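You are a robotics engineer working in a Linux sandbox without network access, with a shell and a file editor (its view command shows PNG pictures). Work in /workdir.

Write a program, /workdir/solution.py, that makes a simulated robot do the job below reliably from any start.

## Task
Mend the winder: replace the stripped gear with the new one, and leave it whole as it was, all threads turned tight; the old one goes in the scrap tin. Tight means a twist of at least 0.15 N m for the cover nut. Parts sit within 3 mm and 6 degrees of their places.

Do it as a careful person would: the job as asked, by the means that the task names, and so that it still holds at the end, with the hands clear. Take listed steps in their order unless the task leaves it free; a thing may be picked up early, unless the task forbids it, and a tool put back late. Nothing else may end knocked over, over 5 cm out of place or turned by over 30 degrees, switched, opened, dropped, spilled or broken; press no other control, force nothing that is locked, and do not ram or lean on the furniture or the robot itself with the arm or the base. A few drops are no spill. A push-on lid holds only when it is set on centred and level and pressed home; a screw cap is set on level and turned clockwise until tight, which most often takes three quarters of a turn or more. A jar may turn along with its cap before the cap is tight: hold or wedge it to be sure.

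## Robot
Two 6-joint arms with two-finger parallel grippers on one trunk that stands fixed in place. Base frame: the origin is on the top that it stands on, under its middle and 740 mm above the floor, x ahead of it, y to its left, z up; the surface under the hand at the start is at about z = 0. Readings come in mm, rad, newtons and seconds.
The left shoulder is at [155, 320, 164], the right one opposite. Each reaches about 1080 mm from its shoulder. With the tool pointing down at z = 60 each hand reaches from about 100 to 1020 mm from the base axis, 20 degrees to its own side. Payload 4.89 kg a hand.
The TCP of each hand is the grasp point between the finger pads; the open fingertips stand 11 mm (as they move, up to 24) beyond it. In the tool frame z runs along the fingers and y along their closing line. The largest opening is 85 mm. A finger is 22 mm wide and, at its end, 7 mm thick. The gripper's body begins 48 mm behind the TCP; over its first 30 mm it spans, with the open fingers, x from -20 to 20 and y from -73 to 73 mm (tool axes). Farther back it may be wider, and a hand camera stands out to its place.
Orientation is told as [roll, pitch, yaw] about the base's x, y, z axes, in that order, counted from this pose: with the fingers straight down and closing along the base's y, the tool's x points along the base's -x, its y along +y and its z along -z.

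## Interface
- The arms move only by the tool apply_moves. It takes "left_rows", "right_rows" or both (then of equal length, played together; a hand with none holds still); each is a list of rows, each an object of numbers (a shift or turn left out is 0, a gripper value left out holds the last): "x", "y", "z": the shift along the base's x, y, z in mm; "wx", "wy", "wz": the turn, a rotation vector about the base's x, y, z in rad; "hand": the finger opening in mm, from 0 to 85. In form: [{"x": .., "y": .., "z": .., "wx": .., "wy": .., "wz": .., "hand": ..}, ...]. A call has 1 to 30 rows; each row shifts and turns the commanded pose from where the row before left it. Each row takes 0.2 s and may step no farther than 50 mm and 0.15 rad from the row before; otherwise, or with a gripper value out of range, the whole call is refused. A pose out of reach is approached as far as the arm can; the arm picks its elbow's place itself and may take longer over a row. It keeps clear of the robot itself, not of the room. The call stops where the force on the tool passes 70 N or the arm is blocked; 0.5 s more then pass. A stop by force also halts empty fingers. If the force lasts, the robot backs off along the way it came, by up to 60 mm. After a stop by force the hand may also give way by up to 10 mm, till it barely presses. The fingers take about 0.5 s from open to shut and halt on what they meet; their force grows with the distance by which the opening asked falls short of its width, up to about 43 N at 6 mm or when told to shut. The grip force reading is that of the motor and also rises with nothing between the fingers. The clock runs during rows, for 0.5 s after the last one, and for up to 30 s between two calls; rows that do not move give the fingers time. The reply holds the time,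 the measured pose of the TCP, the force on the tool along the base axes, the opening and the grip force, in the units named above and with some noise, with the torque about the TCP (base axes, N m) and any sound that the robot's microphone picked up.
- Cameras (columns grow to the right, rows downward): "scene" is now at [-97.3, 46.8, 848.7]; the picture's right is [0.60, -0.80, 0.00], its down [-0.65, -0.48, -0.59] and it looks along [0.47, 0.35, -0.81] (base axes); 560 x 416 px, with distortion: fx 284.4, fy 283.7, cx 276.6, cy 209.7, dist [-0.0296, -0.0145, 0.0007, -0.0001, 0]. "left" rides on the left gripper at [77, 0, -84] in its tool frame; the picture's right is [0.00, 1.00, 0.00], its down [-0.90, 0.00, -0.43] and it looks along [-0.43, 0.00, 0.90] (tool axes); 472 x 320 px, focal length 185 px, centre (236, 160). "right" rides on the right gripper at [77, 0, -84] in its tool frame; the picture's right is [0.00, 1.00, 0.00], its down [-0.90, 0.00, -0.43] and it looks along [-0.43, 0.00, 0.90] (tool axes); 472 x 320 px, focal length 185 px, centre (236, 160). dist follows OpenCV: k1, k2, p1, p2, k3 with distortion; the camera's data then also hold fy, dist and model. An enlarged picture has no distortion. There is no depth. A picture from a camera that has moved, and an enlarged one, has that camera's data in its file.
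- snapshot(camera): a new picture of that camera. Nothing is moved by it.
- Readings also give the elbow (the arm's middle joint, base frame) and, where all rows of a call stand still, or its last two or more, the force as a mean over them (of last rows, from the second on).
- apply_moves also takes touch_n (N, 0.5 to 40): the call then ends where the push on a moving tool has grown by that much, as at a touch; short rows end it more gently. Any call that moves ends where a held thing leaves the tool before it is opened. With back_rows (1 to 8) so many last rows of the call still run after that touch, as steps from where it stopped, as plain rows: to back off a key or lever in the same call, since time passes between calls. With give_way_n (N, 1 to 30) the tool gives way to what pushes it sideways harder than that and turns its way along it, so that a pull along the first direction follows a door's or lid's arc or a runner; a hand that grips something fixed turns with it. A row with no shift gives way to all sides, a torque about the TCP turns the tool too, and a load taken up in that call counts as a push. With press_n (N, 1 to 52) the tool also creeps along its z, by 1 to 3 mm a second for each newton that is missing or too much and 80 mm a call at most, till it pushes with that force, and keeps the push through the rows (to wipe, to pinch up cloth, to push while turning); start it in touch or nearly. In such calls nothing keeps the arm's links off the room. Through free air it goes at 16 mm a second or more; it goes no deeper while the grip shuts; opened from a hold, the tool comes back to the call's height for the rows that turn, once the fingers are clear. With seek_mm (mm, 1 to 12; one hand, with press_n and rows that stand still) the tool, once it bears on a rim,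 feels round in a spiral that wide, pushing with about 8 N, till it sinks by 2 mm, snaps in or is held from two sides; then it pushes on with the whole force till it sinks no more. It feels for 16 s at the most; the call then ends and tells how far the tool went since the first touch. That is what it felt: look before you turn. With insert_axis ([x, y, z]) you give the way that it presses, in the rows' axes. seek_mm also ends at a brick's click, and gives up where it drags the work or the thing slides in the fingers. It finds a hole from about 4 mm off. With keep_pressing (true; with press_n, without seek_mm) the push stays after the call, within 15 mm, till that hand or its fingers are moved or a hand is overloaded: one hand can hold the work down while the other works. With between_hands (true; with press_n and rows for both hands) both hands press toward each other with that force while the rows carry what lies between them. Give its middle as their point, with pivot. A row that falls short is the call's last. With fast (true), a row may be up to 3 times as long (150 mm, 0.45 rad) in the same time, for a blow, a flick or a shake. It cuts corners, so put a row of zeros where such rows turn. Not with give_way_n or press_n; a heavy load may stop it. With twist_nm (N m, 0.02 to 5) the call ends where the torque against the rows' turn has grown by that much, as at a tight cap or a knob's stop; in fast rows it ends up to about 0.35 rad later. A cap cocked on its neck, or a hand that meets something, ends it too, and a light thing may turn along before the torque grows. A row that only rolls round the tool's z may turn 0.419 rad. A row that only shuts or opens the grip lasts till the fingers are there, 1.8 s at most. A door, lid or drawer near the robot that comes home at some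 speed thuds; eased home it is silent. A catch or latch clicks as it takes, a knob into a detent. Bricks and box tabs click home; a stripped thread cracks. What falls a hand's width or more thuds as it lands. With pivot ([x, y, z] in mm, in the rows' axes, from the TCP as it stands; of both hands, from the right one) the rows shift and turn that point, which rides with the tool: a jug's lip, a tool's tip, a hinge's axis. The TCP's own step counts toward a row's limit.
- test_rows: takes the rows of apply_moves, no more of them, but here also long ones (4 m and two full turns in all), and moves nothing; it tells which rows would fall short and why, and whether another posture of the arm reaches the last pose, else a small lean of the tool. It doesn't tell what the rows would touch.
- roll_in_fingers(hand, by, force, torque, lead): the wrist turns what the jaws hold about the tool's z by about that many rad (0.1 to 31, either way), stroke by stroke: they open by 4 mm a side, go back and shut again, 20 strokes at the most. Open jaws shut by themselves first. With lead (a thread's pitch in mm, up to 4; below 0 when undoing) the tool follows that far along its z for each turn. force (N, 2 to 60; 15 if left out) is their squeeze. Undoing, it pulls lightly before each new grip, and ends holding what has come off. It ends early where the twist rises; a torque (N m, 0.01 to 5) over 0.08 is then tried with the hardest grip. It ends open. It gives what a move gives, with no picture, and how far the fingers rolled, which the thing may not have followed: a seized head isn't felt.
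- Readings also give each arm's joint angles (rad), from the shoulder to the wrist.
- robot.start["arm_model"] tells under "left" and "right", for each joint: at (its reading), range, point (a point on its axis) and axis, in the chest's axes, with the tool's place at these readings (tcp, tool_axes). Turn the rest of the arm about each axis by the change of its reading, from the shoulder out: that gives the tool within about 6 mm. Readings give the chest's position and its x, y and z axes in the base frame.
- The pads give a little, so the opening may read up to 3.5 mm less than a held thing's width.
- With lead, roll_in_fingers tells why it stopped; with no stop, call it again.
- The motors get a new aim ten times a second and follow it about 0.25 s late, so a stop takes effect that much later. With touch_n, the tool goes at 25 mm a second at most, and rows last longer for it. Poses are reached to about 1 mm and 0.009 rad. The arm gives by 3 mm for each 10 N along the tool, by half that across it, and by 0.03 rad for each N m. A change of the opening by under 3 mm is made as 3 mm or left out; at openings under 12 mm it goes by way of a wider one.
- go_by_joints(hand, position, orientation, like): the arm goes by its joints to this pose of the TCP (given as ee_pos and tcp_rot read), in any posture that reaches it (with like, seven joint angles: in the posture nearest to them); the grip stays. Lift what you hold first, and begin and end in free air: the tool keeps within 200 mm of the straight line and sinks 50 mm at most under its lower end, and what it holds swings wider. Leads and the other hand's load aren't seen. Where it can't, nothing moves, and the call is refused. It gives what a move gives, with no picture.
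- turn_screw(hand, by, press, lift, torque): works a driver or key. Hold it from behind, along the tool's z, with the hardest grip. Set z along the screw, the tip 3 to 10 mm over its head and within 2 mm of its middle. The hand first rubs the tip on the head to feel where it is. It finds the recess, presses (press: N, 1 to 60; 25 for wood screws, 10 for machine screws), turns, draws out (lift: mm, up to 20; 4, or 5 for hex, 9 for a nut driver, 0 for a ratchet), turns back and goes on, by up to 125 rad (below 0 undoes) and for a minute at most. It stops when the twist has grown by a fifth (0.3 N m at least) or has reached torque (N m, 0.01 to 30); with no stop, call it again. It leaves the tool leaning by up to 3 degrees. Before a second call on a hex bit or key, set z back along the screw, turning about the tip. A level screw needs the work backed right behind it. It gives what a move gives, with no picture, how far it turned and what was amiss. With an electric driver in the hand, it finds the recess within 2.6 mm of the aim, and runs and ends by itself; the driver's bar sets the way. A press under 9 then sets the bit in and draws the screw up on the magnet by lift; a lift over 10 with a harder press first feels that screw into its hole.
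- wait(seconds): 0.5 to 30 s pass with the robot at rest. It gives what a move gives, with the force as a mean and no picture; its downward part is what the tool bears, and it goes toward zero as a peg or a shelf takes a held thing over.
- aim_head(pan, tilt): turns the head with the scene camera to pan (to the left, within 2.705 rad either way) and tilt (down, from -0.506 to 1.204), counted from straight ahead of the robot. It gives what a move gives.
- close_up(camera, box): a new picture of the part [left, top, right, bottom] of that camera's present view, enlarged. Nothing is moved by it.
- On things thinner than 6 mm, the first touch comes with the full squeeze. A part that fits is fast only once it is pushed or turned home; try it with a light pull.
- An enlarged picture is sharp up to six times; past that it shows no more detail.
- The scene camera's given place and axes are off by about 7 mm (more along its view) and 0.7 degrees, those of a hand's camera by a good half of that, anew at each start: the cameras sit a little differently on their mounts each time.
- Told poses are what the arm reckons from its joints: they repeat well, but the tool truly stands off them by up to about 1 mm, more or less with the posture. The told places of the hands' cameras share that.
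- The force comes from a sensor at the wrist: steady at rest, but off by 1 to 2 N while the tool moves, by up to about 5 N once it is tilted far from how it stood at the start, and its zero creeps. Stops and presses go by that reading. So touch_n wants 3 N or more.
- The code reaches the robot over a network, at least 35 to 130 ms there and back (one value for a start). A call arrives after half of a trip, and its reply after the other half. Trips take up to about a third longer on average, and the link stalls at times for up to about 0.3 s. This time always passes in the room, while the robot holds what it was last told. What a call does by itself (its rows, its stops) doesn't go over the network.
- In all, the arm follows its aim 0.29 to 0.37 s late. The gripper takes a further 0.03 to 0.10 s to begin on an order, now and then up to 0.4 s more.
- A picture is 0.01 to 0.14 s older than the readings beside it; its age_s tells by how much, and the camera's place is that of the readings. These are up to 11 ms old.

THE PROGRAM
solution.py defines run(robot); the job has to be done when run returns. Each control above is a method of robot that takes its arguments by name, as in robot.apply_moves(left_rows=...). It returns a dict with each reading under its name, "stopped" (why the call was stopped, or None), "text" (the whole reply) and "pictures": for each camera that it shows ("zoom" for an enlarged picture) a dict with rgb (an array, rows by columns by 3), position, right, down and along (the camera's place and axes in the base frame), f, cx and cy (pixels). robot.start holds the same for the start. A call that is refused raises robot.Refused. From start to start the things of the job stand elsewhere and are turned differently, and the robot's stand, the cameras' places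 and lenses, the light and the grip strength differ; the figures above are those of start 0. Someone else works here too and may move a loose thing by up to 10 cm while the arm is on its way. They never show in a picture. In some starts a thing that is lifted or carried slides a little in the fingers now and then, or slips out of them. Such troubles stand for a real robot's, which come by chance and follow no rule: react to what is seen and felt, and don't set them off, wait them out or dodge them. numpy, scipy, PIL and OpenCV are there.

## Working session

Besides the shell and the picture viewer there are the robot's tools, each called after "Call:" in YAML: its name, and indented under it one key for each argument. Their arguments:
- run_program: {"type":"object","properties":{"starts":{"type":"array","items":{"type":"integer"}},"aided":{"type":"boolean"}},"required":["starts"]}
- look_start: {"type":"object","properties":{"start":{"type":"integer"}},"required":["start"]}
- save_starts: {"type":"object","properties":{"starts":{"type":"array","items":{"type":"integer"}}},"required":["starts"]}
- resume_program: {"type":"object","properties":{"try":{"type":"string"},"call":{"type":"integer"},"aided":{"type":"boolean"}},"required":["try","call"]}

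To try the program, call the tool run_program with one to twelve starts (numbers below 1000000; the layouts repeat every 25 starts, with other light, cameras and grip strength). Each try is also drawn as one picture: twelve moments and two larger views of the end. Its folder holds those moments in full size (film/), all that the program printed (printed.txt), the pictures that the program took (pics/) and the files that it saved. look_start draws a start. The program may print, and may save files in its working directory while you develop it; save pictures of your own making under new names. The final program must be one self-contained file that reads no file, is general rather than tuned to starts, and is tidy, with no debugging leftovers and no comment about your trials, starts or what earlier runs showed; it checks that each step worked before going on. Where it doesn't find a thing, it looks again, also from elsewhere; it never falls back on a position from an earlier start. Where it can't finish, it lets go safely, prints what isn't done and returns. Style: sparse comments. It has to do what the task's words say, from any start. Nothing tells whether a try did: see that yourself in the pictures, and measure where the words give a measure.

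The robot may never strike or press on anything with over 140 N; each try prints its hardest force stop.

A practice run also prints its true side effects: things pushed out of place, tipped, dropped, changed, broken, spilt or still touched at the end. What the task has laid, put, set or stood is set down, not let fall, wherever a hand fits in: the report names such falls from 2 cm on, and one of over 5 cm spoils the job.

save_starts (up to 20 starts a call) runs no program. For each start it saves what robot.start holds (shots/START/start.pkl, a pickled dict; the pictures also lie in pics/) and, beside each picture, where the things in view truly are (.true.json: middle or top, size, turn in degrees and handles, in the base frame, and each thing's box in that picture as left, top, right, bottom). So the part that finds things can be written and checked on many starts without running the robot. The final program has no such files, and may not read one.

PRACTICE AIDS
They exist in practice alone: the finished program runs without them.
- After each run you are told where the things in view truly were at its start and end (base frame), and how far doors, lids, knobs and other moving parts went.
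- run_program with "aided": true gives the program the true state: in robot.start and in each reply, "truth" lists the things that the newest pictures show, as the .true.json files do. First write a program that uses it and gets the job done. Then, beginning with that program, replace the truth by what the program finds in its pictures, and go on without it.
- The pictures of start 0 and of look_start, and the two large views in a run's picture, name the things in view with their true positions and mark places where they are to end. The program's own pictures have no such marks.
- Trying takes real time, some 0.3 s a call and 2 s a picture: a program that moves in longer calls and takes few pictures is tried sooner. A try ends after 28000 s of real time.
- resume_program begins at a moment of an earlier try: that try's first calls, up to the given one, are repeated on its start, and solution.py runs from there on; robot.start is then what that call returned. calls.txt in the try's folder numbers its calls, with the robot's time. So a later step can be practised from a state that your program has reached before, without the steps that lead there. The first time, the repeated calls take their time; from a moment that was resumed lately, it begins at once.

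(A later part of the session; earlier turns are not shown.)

Call:
run_program:
  starts: [20008,21002,22024,23004,24019,25010,26013,27016,28021,29006,30000,31009]

```text
start 20008: the program ran to its end; ended at 554 s after 373 calls; force stops 0; side effects: none; picture: runs/032_start20008/film.png
truly, at the start (base frame, mm): crank wheel middle [310.0, 170.0, 46.0], turned -90.0 degrees; spindle pinion middle [310.0, 290.0, 43.0], turned -90.0 degrees; gear middle [277.0, 18.0, 11.0], turned -109.0 degrees; gear cover middle [310.0, 267.0, 55.0], turned -90.0 degrees; cover nut middle [256.0, 250.0, 58.0], turned -90.0 degrees; cover nut middle [364.0, 250.0, 58.0], turned -90.0 degrees; winding core middle [310.0, 290.0, 91.0], turned -90.0 degrees; stripped gear middle [310.0, 250.0, 31.0], turned -90.0 degrees; leaflet middle [575.0, 261.0, 133.0], turned -70.0 degrees; scrap tin middle [274.0, 520.0, 12.0], turned -80.0 degrees; practice yarn middle [690.0, 600.0, 44.0], turned -76.0 degrees; ball winder middle [310.0, 235.0, 55.0], turned -90.0 degrees
truly, at the end (base frame, mm): crank wheel middle [309.0, 171.0, 46.0], turned -90.0 degrees; gear middle [309.0, 251.0, 31.0], turned -139.0 degrees; gear cover middle [309.0, 269.0, 54.0], turned -90.0 degrees; cover nut middle [255.0, 251.0, 58.0], turned 33.0 degrees; cover nut middle [363.0, 251.0, 58.0], turned 22.0 degrees; winding core middle [309.0, 291.0, 91.0], turned -90.0 degrees; stripped gear middle [275.0, 519.0, 15.0], turned 1.0 degrees; scrap tin top [274.0, 520.0, 4.0], turned -80.0 degrees; ball winder middle [309.0, 236.0, 55.0], turned -90.0 degrees; leaflet middle [575.0, 261.0, 133.0], turned -70.0 degrees; scrap tin middle [274.0, 520.0, 12.0], turned -80.0 degrees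; spares box middle [690.0, -320.0, 60.0], turned -93.0 degrees
A cover nut is tightened to 0.34 N m.
A cover nut is tightened to 0.46 N m.
The winder is mended.

start 21002: the program ran to its end; ended at 629 s after 439 calls; force stops 0; side effects: none; picture: runs/032_start21002/film.png
truly, at the start (base frame, mm): crank wheel middle [260.0, 170.0, 46.0], turned -90.0 degrees; gear middle [387.0, 176.0, 11.0], turned -85.0 degrees; gear cover middle [260.0, 267.0, 55.0], turned -90.0 degrees; cover nut middle [206.0, 250.0, 58.0], turned -90.0 degrees; cover nut middle [314.0, 250.0, 58.0], turned -90.0 degrees; winding core middle [260.0, 290.0, 91.0], turned -90.0 degrees; stripped gear middle [260.0, 250.0, 31.0], turned -90.0 degrees; scrap tin top [355.0, 493.0, 4.0], turned -121.0 degrees; leaflet middle [553.0, 263.0, 133.0], turned -88.0 degrees; scrap tin middle [355.0, 493.0, 12.0], turned -121.0 degrees; practice yarn middle [640.0, 600.0, 44.0], turned -76.0 degrees; ball winder middle [260.0, 235.0, 55.0], turned -90.0 degrees
truly, at the end (base frame, mm): crank wheel middle [259.0, 170.0, 46.0], turned -90.0 degrees; gear middle [259.0, 250.0, 31.0], turned -129.0 degrees; gear cover middle [259.0, 268.0, 54.0], turned -90.0 degrees; cover nut middle [205.0, 250.0, 58.0], turned -68.0 degrees; cover nut middle [313.0, 250.0, 58.0], turned 157.0 degrees; winding core middle [259.0, 290.0, 91.0], turned -90.0 degrees; stripped gear middle [354.0, 491.0, 15.0], turned -45.0 degrees; scrap tin top [355.0, 493.0, 4.0], turned -121.0 degrees; ball winder middle [259.0, 235.0, 55.0], turned -90.0 degrees; leaflet middle [553.0, 263.0, 133.0], turned -88.0 degrees; spares box middle [640.0, -320.0, 60.0], turned -93.0 degrees; scrap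 tin middle [355.0, 493.0, 12.0], turned -121.0 degrees
A cover nut is tightened to 0.37 N m.
A cover nut is tightened to 0.46 N m.
The winder is mended.

start 22024: the program ran to its end; ended at 554 s after 365 calls; force stops 0; side effects: none; picture: runs/032_start22024/film.png
truly, at the start (base frame, mm): crank wheel middle [310.0, 120.0, 46.0], turned -90.0 degrees; spindle pinion middle [310.0, 240.0, 43.0], turned -90.0 degrees; gear middle [82.0, 195.0, 11.0], turned -124.0 degrees; gear cover middle [310.0, 217.0, 55.0], turned -90.0 degrees; cover nut middle [256.0, 200.0, 58.0], turned -90.0 degrees; cover nut middle [364.0, 200.0, 58.0], turned -90.0 degrees; winding core middle [310.0, 240.0, 91.0], turned -90.0 degrees; stripped gear middle [310.0, 200.0, 31.0], turned -90.0 degrees; scrap tin top [326.0, 523.0, 4.0], turned -89.0 degrees; scrap tin middle [326.0, 523.0, 12.0], turned -89.0 degrees; ball winder middle [310.0, 185.0, 55.0], turned -90.0 degrees; practice yarn middle [690.0, 550.0, 44.0], turned -76.0 degrees; leaflet middle [635.0, 214.0, 133.0], turned -89.0 degrees; spares box middle [690.0, 740.0, 60.0], turned -86.0 degrees
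truly, at the end (base frame, mm): crank wheel middle [310.0, 121.0, 46.0], turned -90.0 degrees; gear middle [309.0, 201.0, 31.0], turned -138.0 degrees; gear cover middle [310.0, 218.0, 55.0], turned -90.0 degrees; cover nut middle [255.0, 200.0, 58.0], turned 27.0 degrees; cover nut middle [363.0, 200.0, 58.0], turned 63.0 degrees; winding core middle [309.0, 241.0, 91.0], turned -94.0 degrees; stripped gear middle [327.0, 523.0, 15.0], turned -45.0 degrees; scrap tin top [326.0, 523.0, 4.0], turned -89.0 degrees; ball winder middle [309.0, 186.0, 55.0], turned -90.0 degrees; leaflet middle [635.0, 214.0, 133.0], turned -89.0 degrees; spares box middle [690.0, -370.0, 60.0], turned -93.0 degrees; scrap tin middle [326.0, 523.0, 12.0], turned -89.0 degrees
A cover nut is tightened to 0.35 N m.
A cover nut is tightened to 0.32 N m.
The winder is mended.

start 23004: the program ran to its end; ended at 587 s after 385 calls; force stops 0; side effects: none; picture: runs/032_start23004/film.png
truly, at the start (base frame, mm): crank wheel middle [310.0, 120.0, 46.0], turned -90.0 degrees; spindle pinion middle [310.0, 240.0, 43.0], turned -90.0 degrees; gear middle [149.0, 106.0, 11.0], turned -179.0 degrees; gear cover middle [310.0, 218.0, 55.0], turned -90.0 degrees; cover nut middle [256.0, 200.0, 58.0], turned -90.0 degrees; cover nut middle [364.0, 200.0, 58.0], turned -90.0 degrees; winding core middle [310.0, 240.0, 91.0], turned -90.0 degrees; stripped gear middle [310.0, 200.0, 31.0], turned -90.0 degrees; scrap tin top [228.0, 450.0, 4.0], turned -91.0 degrees; ball winder middle [310.0, 185.0, 55.0], turned -90.0 degrees; leaflet middle [628.0, 141.0, 133.0], turned -84.0 degrees; practice yarn middle [690.0, 550.0, 44.0], turned -76.0 degrees; scrap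 tin middle [228.0, 450.0, 12.0], turned -91.0 degrees; spares box middle [690.0, 740.0, 60.0], turned -86.0 degrees
truly, at the end (base frame, mm): crank wheel middle [310.0, 120.0, 46.0], turned -90.0 degrees; gear middle [309.0, 200.0, 31.0], turned -179.0 degrees; gear cover middle [310.0, 217.0, 54.0], turned -90.0 degrees; cover nut middle [256.0, 200.0, 58.0], turned 62.0 degrees; cover nut middle [364.0, 200.0, 58.0], turned 67.0 degrees; winding core middle [310.0, 240.0, 91.0], turned -90.0 degrees; stripped gear middle [233.0, 448.0, 15.0], turned 0.0 degrees; scrap tin top [228.0, 450.0, 4.0], turned -91.0 degrees; ball winder middle [310.0, 185.0, 55.0], turned -90.0 degrees; scrap tin middle [228.0, 450.0, 12.0], turned -91.0 degrees; leaflet middle [628.0, 141.0, 133.0], turned -84.0 degrees; spares box middle [690.0, -370.0, 60.0], turned -93.0 degrees
Setback: the cover left the fingers.
A cover nut is tightened to 0.44 N m.
A cover nut is tightened to 0.33 N m.
The winder is mended.

start 24019: the program ran to its end; ended at 554 s after 342 calls; force stops 0; side effects: none; picture: runs/032_start24019/film.png
truly, at the start (base frame, mm): crank wheel middle [310.0, 120.0, 46.0], turned -90.0 degrees; spindle pinion middle [310.0, 240.0, 43.0], turned -90.0 degrees; gear middle [116.0, -29.0, 11.0], turned -169.0 degrees; gear cover middle [310.0, 217.0, 55.0], turned -90.0 degrees; cover nut middle [256.0, 200.0, 58.0], turned -90.0 degrees; cover nut middle [364.0, 200.0, 58.0], turned -90.0 degrees; winding core middle [310.0, 240.0, 91.0], turned -90.0 degrees; stripped gear middle [310.0, 200.0, 31.0], turned -90.0 degrees; scrap tin top [242.0, 415.0, 4.0], turned -93.0 degrees; scrap tin middle [242.0, 415.0, 12.0], turned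 -93.0 degrees; ball winder middle [310.0, 185.0, 55.0], turned -90.0 degrees; leaflet middle [575.0, 253.0, 133.0], turned -100.0 degrees; practice yarn middle [690.0, 550.0, 44.0], turned -76.0 degrees; spares box middle [690.0, 740.0, 60.0], turned -86.0 degrees
truly, at the end (base frame, mm): crank wheel middle [309.0, 121.0, 46.0], turned -90.0 degrees; gear middle [308.0, 201.0, 31.0], turned -166.0 degrees; gear cover middle [308.0, 218.0, 55.0], turned -90.0 degrees; cover nut middle [254.0, 200.0, 58.0], turned 25.0 degrees; cover nut middle [362.0, 201.0, 58.0], turned 10.0 degrees; winding core middle [308.0, 241.0, 91.0], turned -89.0 degrees; stripped gear middle [243.0, 414.0, 15.0], turned -1.0 degrees; scrap tin top [242.0, 415.0, 4.0], turned -93.0 degrees; ball winder middle [308.0, 186.0, 55.0], turned -90.0 degrees; leaflet middle [575.0, 253.0, 133.0], turned -100.0 degrees; scrap tin middle [242.0, 415.0, 12.0], turned -93.0 degrees; spares box middle [690.0, -370.0, 60.0], turned -93.0 degrees
A cover nut is tightened to 0.32 N m.
A cover nut is tightened to 0.39 N m.
The winder is mended.

start 25010: the program ran to its end; ended at 640 s after 449 calls; force stops 0; side effects: none; picture: runs/032_start25010/film.png
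truly, at the start (base frame, mm): crank wheel middle [260.0, 170.0, 46.0], turned -90.0 degrees; gear middle [411.0, 150.0, 11.0], turned -135.0 degrees; gear cover middle [260.0, 268.0, 55.0], turned -90.0 degrees; cover nut middle [206.0, 250.0, 58.0], turned -90.0 degrees; cover nut middle [314.0, 250.0, 58.0], turned -90.0 degrees; winding core middle [260.0, 290.0, 91.0], turned -90.0 degrees; stripped gear middle [260.0, 250.0, 31.0], turned -90.0 degrees; scrap tin top [340.0, 473.0, 4.0], turned -50.0 degrees; ball winder middle [260.0, 235.0, 55.0], turned -90.0 degrees; leaflet middle [589.0, 292.0, 133.0], turned -92.0 degrees; scrap tin middle [340.0, 473.0, 12.0], turned -50.0 degrees; practice yarn middle [640.0, 600.0, 44.0], turned -76.0 degrees
truly, at the end (base frame, mm): crank wheel middle [260.0, 170.0, 46.0], turned -90.0 degrees; gear middle [260.0, 251.0, 31.0], turned -179.0 degrees; gear cover middle [260.0, 269.0, 54.0], turned -90.0 degrees; cover nut middle [206.0, 251.0, 58.0], turned -64.0 degrees; cover nut middle [314.0, 251.0, 58.0], turned -5.0 degrees; winding core middle [259.0, 291.0, 91.0], turned -90.0 degrees; stripped gear middle [340.0, 470.0, 15.0], turned -45.0 degrees; scrap tin top [340.0, 473.0, 4.0], turned -50.0 degrees; ball winder middle [260.0, 236.0, 55.0], turned -90.0 degrees; scrap tin middle [340.0, 473.0, 12.0], turned -50.0 degrees; spares box middle [640.0, -320.0, 60.0], turned -93.0 degrees; leaflet middle [589.0, 292.0, 133.0], turned -92.0 degrees
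A cover nut is tightened to 0.33 N m.
A cover nut is tightened to 0.33 N m.
The winder is mended.

start 26013: the program ran to its end; ended at 558 s after 349 calls; force stops 0; side effects: none; picture: runs/032_start26013/film.png
truly, at the start (base frame, mm): crank wheel middle [310.0, 120.0, 46.0], turned -90.0 degrees; gear middle [241.0, -91.0, 11.0], turned 15.0 degrees; gear cover middle [310.0, 218.0, 55.0], turned -90.0 degrees; cover nut middle [256.0, 200.0, 58.0], turned -90.0 degrees; cover nut middle [364.0, 200.0, 58.0], turned -90.0 degrees; winding core middle [310.0, 240.0, 91.0], turned -90.0 degrees; stripped gear middle [310.0, 200.0, 31.0], turned -90.0 degrees; practice yarn middle [690.0, 550.0, 44.0], turned -76.0 degrees; leaflet middle [579.0, 189.0, 133.0], turned -75.0 degrees; spares box middle [690.0, 740.0, 60.0], turned -86.0 degrees; ball winder middle [310.0, 185.0, 55.0], turned -90.0 degrees; scrap tin middle [250.0, 402.0, 12.0], turned -97.0 degrees
truly, at the end (base frame, mm): crank wheel middle [310.0, 120.0, 46.0], turned -90.0 degrees; gear middle [309.0, 200.0, 31.0], turned 16.0 degrees; gear cover middle [311.0, 218.0, 55.0], turned -90.0 degrees; cover nut middle [256.0, 200.0, 58.0], turned 32.0 degrees; cover nut middle [364.0, 200.0, 58.0], turned 53.0 degrees; winding core middle [310.0, 240.0, 91.0], turned -90.0 degrees; stripped gear middle [256.0, 399.0, 15.0], turned -1.0 degrees; scrap tin top [250.0, 402.0, 4.0], turned -97.0 degrees; ball winder middle [310.0, 185.0, 55.0], turned -90.0 degrees; scrap tin middle [250.0, 402.0, 12.0], turned -97.0 degrees; leaflet middle [579.0, 189.0, 133.0], turned -75.0 degrees; spares box middle [690.0, -370.0, 60.0], turned -93.0 degrees
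A cover nut is tightened to 0.30 N m.
A cover nut is tightened to 0.33 N m.
The winder is mended.

start 27016: the program ran to its end; ended at 612 s after 392 calls; force stops 0; side effects: none; picture: runs/032_start27016/film.png
truly, at the start (base frame, mm): crank wheel middle [310.0, 120.0, 46.0], turned -90.0 degrees; spindle pinion middle [310.0, 240.0, 43.0], turned -90.0 degrees; gear middle [209.0, -7.0, 11.0], turned -34.0 degrees; gear cover middle [310.0, 217.0, 55.0], turned -90.0 degrees; cover nut middle [256.0, 200.0, 58.0], turned -90.0 degrees; cover nut middle [364.0, 200.0, 58.0], turned -90.0 degrees; winding core middle [310.0, 240.0, 91.0], turned -90.0 degrees; stripped gear middle [310.0, 200.0, 31.0], turned -90.0 degrees; scrap tin top [423.0, 439.0, 4.0], turned -60.0 degrees; leaflet middle [611.0, 92.0, 133.0], turned -83.0 degrees; ball winder middle [310.0, 185.0, 55.0], turned -90.0 degrees; scrap tin middle [423.0, 439.0, 12.0], turned -60.0 degrees; practice yarn middle [690.0, 550.0, 44.0], turned -76.0 degrees
truly, at the end (base frame, mm): crank wheel middle [310.0, 121.0, 46.0], turned -90.0 degrees; gear middle [310.0, 201.0, 31.0], turned -51.0 degrees; gear cover middle [311.0, 219.0, 54.0], turned -90.0 degrees; cover nut middle [256.0, 201.0, 58.0], turned 73.0 degrees; cover nut middle [364.0, 201.0, 58.0], turned 57.0 degrees; winding core middle [310.0, 241.0, 91.0], turned -90.0 degrees; stripped gear middle [425.0, 439.0, 15.0], turned -45.0 degrees; scrap tin top [423.0, 439.0, 4.0], turned -60.0 degrees; ball winder middle [310.0, 186.0, 55.0], turned -90.0 degrees; scrap tin middle [423.0, 439.0, 12.0], turned -60.0 degrees; leaflet middle [611.0, 92.0, 133.0], turned -83.0 degrees; spares box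 middle [690.0, -370.0, 60.0], turned -93.0 degrees
Setback: the nut left the fingers.
Setback: the cover left the fingers.
A cover nut is tightened to 0.34 N m.
A cover nut is tightened to 0.48 N m.
The winder is mended.

start 28021: the program ran to its end; ended at 554 s after 363 calls; force stops 0; side effects: none; picture: runs/032_start28021/film.png
truly, at the start (base frame, mm): crank wheel middle [310.0, 70.0, 46.0], turned -90.0 degrees; spindle pinion middle [310.0, 190.0, 43.0], turned -90.0 degrees; gear middle [105.0, 27.0, 11.0], turned 99.0 degrees; gear cover middle [310.0, 167.0, 55.0], turned -90.0 degrees; cover nut middle [256.0, 150.0, 58.0], turned -90.0 degrees; cover nut middle [364.0, 150.0, 58.0], turned -90.0 degrees; winding core middle [310.0, 190.0, 91.0], turned -90.0 degrees; scrap tin top [292.0, 409.0, 4.0], turned -113.0 degrees; leaflet middle [576.0, 190.0, 133.0], turned -76.0 degrees; ball winder middle [310.0, 135.0, 55.0], turned -90.0 degrees; scrap tin middle [292.0, 409.0, 12.0], turned -113.0 degrees; practice yarn middle [690.0, 500.0, 44.0], turned -76.0 degrees; spares box middle [690.0, 690.0, 60.0], turned -86.0 degrees
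truly, at the end (base frame, mm): crank wheel middle [309.0, 70.0, 46.0], turned -90.0 degrees; gear middle [309.0, 150.0, 31.0], turned 97.0 degrees; gear cover middle [308.0, 168.0, 54.0], turned -90.0 degrees; cover nut middle [255.0, 150.0, 58.0], turned 62.0 degrees; cover nut middle [363.0, 150.0, 58.0], turned 57.0 degrees; winding core middle [308.0, 190.0, 91.0], turned -90.0 degrees; stripped gear middle [293.0, 408.0, 15.0], turned 0.0 degrees; scrap tin top [292.0, 409.0, 4.0], turned -113.0 degrees; ball winder middle [309.0, 135.0, 55.0], turned -90.0 degrees; leaflet middle [576.0, 190.0, 133.0], turned -76.0 degrees; scrap tin middle [292.0, 409.0, 12.0], turned -113.0 degrees; spares box middle [690.0, -420.0, 60.0], turned -93.0 degrees
A cover nut is tightened to 0.39 N m.
A cover nut is tightened to 0.39 N m.
The winder is mended.

start 29006: the program ran to its end; ended at 578 s after 362 calls; force stops 0; side effects: none; picture: runs/032_start29006/film.png
truly, at the start (base frame, mm): crank wheel middle [310.0, 120.0, 46.0], turned -90.0 degrees; spindle pinion middle [310.0, 240.0, 43.0], turned -90.0 degrees; gear middle [117.0, 106.0, 11.0], turned 65.0 degrees; gear cover middle [310.0, 217.0, 55.0], turned -90.0 degrees; cover nut middle [256.0, 200.0, 58.0], turned -90.0 degrees; cover nut middle [364.0, 200.0, 58.0], turned -90.0 degrees; winding core middle [310.0, 240.0, 91.0], turned -90.0 degrees; stripped gear middle [310.0, 200.0, 31.0], turned -90.0 degrees; scrap tin top [255.0, 501.0, 4.0], turned -85.0 degrees; leaflet middle [606.0, 177.0, 133.0], turned -82.0 degrees; scrap tin middle [255.0, 501.0, 12.0], turned -85.0 degrees; ball winder middle [310.0, 185.0, 55.0], turned -90.0 degrees; practice yarn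 middle [690.0, 550.0, 44.0], turned -76.0 degrees
truly, at the end (base frame, mm): crank wheel middle [310.0, 121.0, 46.0], turned -90.0 degrees; gear middle [310.0, 201.0, 31.0], turned 64.0 degrees; gear cover middle [311.0, 219.0, 54.0], turned -90.0 degrees; cover nut middle [257.0, 202.0, 58.0], turned 53.0 degrees; cover nut middle [365.0, 201.0, 58.0], turned 33.0 degrees; winding core middle [311.0, 242.0, 91.0], turned -84.0 degrees; stripped gear middle [259.0, 501.0, 15.0], turned 0.0 degrees; scrap tin top [255.0, 501.0, 4.0], turned -85.0 degrees; ball winder middle [310.0, 187.0, 55.0], turned -90.0 degrees; leaflet middle [606.0, 177.0, 133.0], turned -82.0 degrees; scrap tin middle [255.0, 501.0, 12.0], turned -85.0 degrees; spares box middle [690.0, -370.0, 60.0], turned -93.0 degrees
A cover nut is tightened to 0.45 N m.
A cover nut is tightened to 0.39 N m.
The winder is mended.

start 30000: the program ran to its end; ended at 527 s after 352 calls; force stops 0; side effects: none; picture: runs/032_start30000/film.png
truly, at the start (base frame, mm): crank wheel middle [310.0, 170.0, 46.0], turned -90.0 degrees; gear middle [363.0, 36.0, 11.0], turned 36.0 degrees; gear cover middle [310.0, 267.0, 55.0], turned -90.0 degrees; cover nut middle [256.0, 250.0, 58.0], turned -90.0 degrees; cover nut middle [364.0, 250.0, 58.0], turned -90.0 degrees; winding core middle [310.0, 290.0, 91.0], turned -90.0 degrees; stripped gear middle [310.0, 250.0, 31.0], turned -90.0 degrees; scrap tin top [346.0, 542.0, 4.0], turned -62.0 degrees; ball winder middle [310.0, 235.0, 55.0], turned -90.0 degrees; leaflet middle [632.0, 275.0, 133.0], turned -92.0 degrees; scrap tin middle [346.0, 542.0, 12.0], turned -62.0 degrees
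truly, at the end (base frame, mm): crank wheel middle [310.0, 170.0, 46.0], turned -90.0 degrees; gear middle [309.0, 250.0, 31.0], turned 21.0 degrees; gear cover middle [309.0, 267.0, 54.0], turned -90.0 degrees; cover nut middle [255.0, 250.0, 58.0], turned 22.0 degrees; cover nut middle [363.0, 250.0, 58.0], turned 52.0 degrees; winding core middle [309.0, 290.0, 91.0], turned -94.0 degrees; stripped gear middle [344.0, 541.0, 15.0], turned -45.0 degrees; scrap tin top [346.0, 542.0, 4.0], turned -62.0 degrees; ball winder middle [309.0, 235.0, 55.0], turned -90.0 degrees; leaflet middle [632.0, 275.0, 133.0], turned -92.0 degrees; scrap tin middle [346.0, 542.0, 12.0], turned -62.0 degrees; spares box middle [690.0, -320.0, 60.0], turned -93.0 degrees
A cover nut is tightened to 0.57 N m.
A cover nut is tightened to 0.40 N m.
The winder is mended.

start 31009: the program ran to its end; ended at 608 s after 448 calls; force stops 0; side effects: none; picture: runs/032_start31009/film.png
truly, at the start (base frame, mm): crank wheel middle [260.0, 170.0, 46.0], turned -90.0 degrees; spindle pinion middle [260.0, 290.0, 43.0], turned -90.0 degrees; gear middle [153.0, -7.0, 11.0], turned 17.0 degrees; gear cover middle [260.0, 267.0, 55.0], turned -90.0 degrees; cover nut middle [206.0, 250.0, 58.0], turned -90.0 degrees; cover nut middle [314.0, 250.0, 58.0], turned -90.0 degrees; winding core middle [260.0, 290.0, 91.0], turned -90.0 degrees; stripped gear middle [260.0, 250.0, 31.0], turned -90.0 degrees; scrap tin top [346.0, 498.0, 4.0], turned -52.0 degrees; scrap tin middle [346.0, 498.0, 12.0], turned -52.0 degrees; leaflet middle [550.0, 265.0, 133.0], turned -89.0 degrees; ball winder middle [260.0, 235.0, 55.0], turned -90.0 degrees; practice yarn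 middle [640.0, 600.0, 44.0], turned -76.0 degrees
truly, at the end (base frame, mm): crank wheel middle [259.0, 171.0, 46.0], turned -90.0 degrees; gear middle [259.0, 251.0, 31.0], turned 1.0 degrees; gear cover middle [260.0, 269.0, 55.0], turned -90.0 degrees; cover nut middle [205.0, 251.0, 58.0], turned -38.0 degrees; cover nut middle [313.0, 251.0, 58.0], turned 34.0 degrees; winding core middle [259.0, 292.0, 91.0], turned -90.0 degrees; stripped gear middle [347.0, 498.0, 15.0], turned -45.0 degrees; scrap tin top [346.0, 498.0, 4.0], turned -52.0 degrees; ball winder middle [259.0, 237.0, 55.0], turned -90.0 degrees; leaflet middle [550.0, 265.0, 133.0], turned -89.0 degrees; spares box middle [640.0, -320.0, 60.0], turned -93.0 degrees; scrap tin middle [346.0, 498.0, 12.0], turned -52.0 degrees
A cover nut is tightened to 0.31 N m.
A cover nut is tightened to 0.30 N m.
The winder is mended.
```

```bash
cd /workdir/runs; python3 - <<'E'
import glob
from PIL import Image
im=Image.new('RGB',(472*3,320*2))
for r,d in enumerate(('032_start29006','032_start30000')):
    fs=sorted(glob.glob(d+'/pics/*_zoom.png'))
    for c,f in enumerate((fs[4],fs[-9],fs[-1])): im.paste(Image.open(f).resize((472,320)),(472*c,320*r))
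im.save('/tmp/m.png')
im=Image.new('RGB',(472*4//1,320*3))
for i,d in enumerate(sorted(glob.glob('032_start*'))):
    f=sorted(glob.glob(d+'/pics/*_zoom.png'))[-4]
    im.paste(Image.open(f).resize((472,320)),(472*(i%4),320*(i//4)))
im.resize((1416,720)).save('/tmp/n.png')
E
```

```text
(no output)
```

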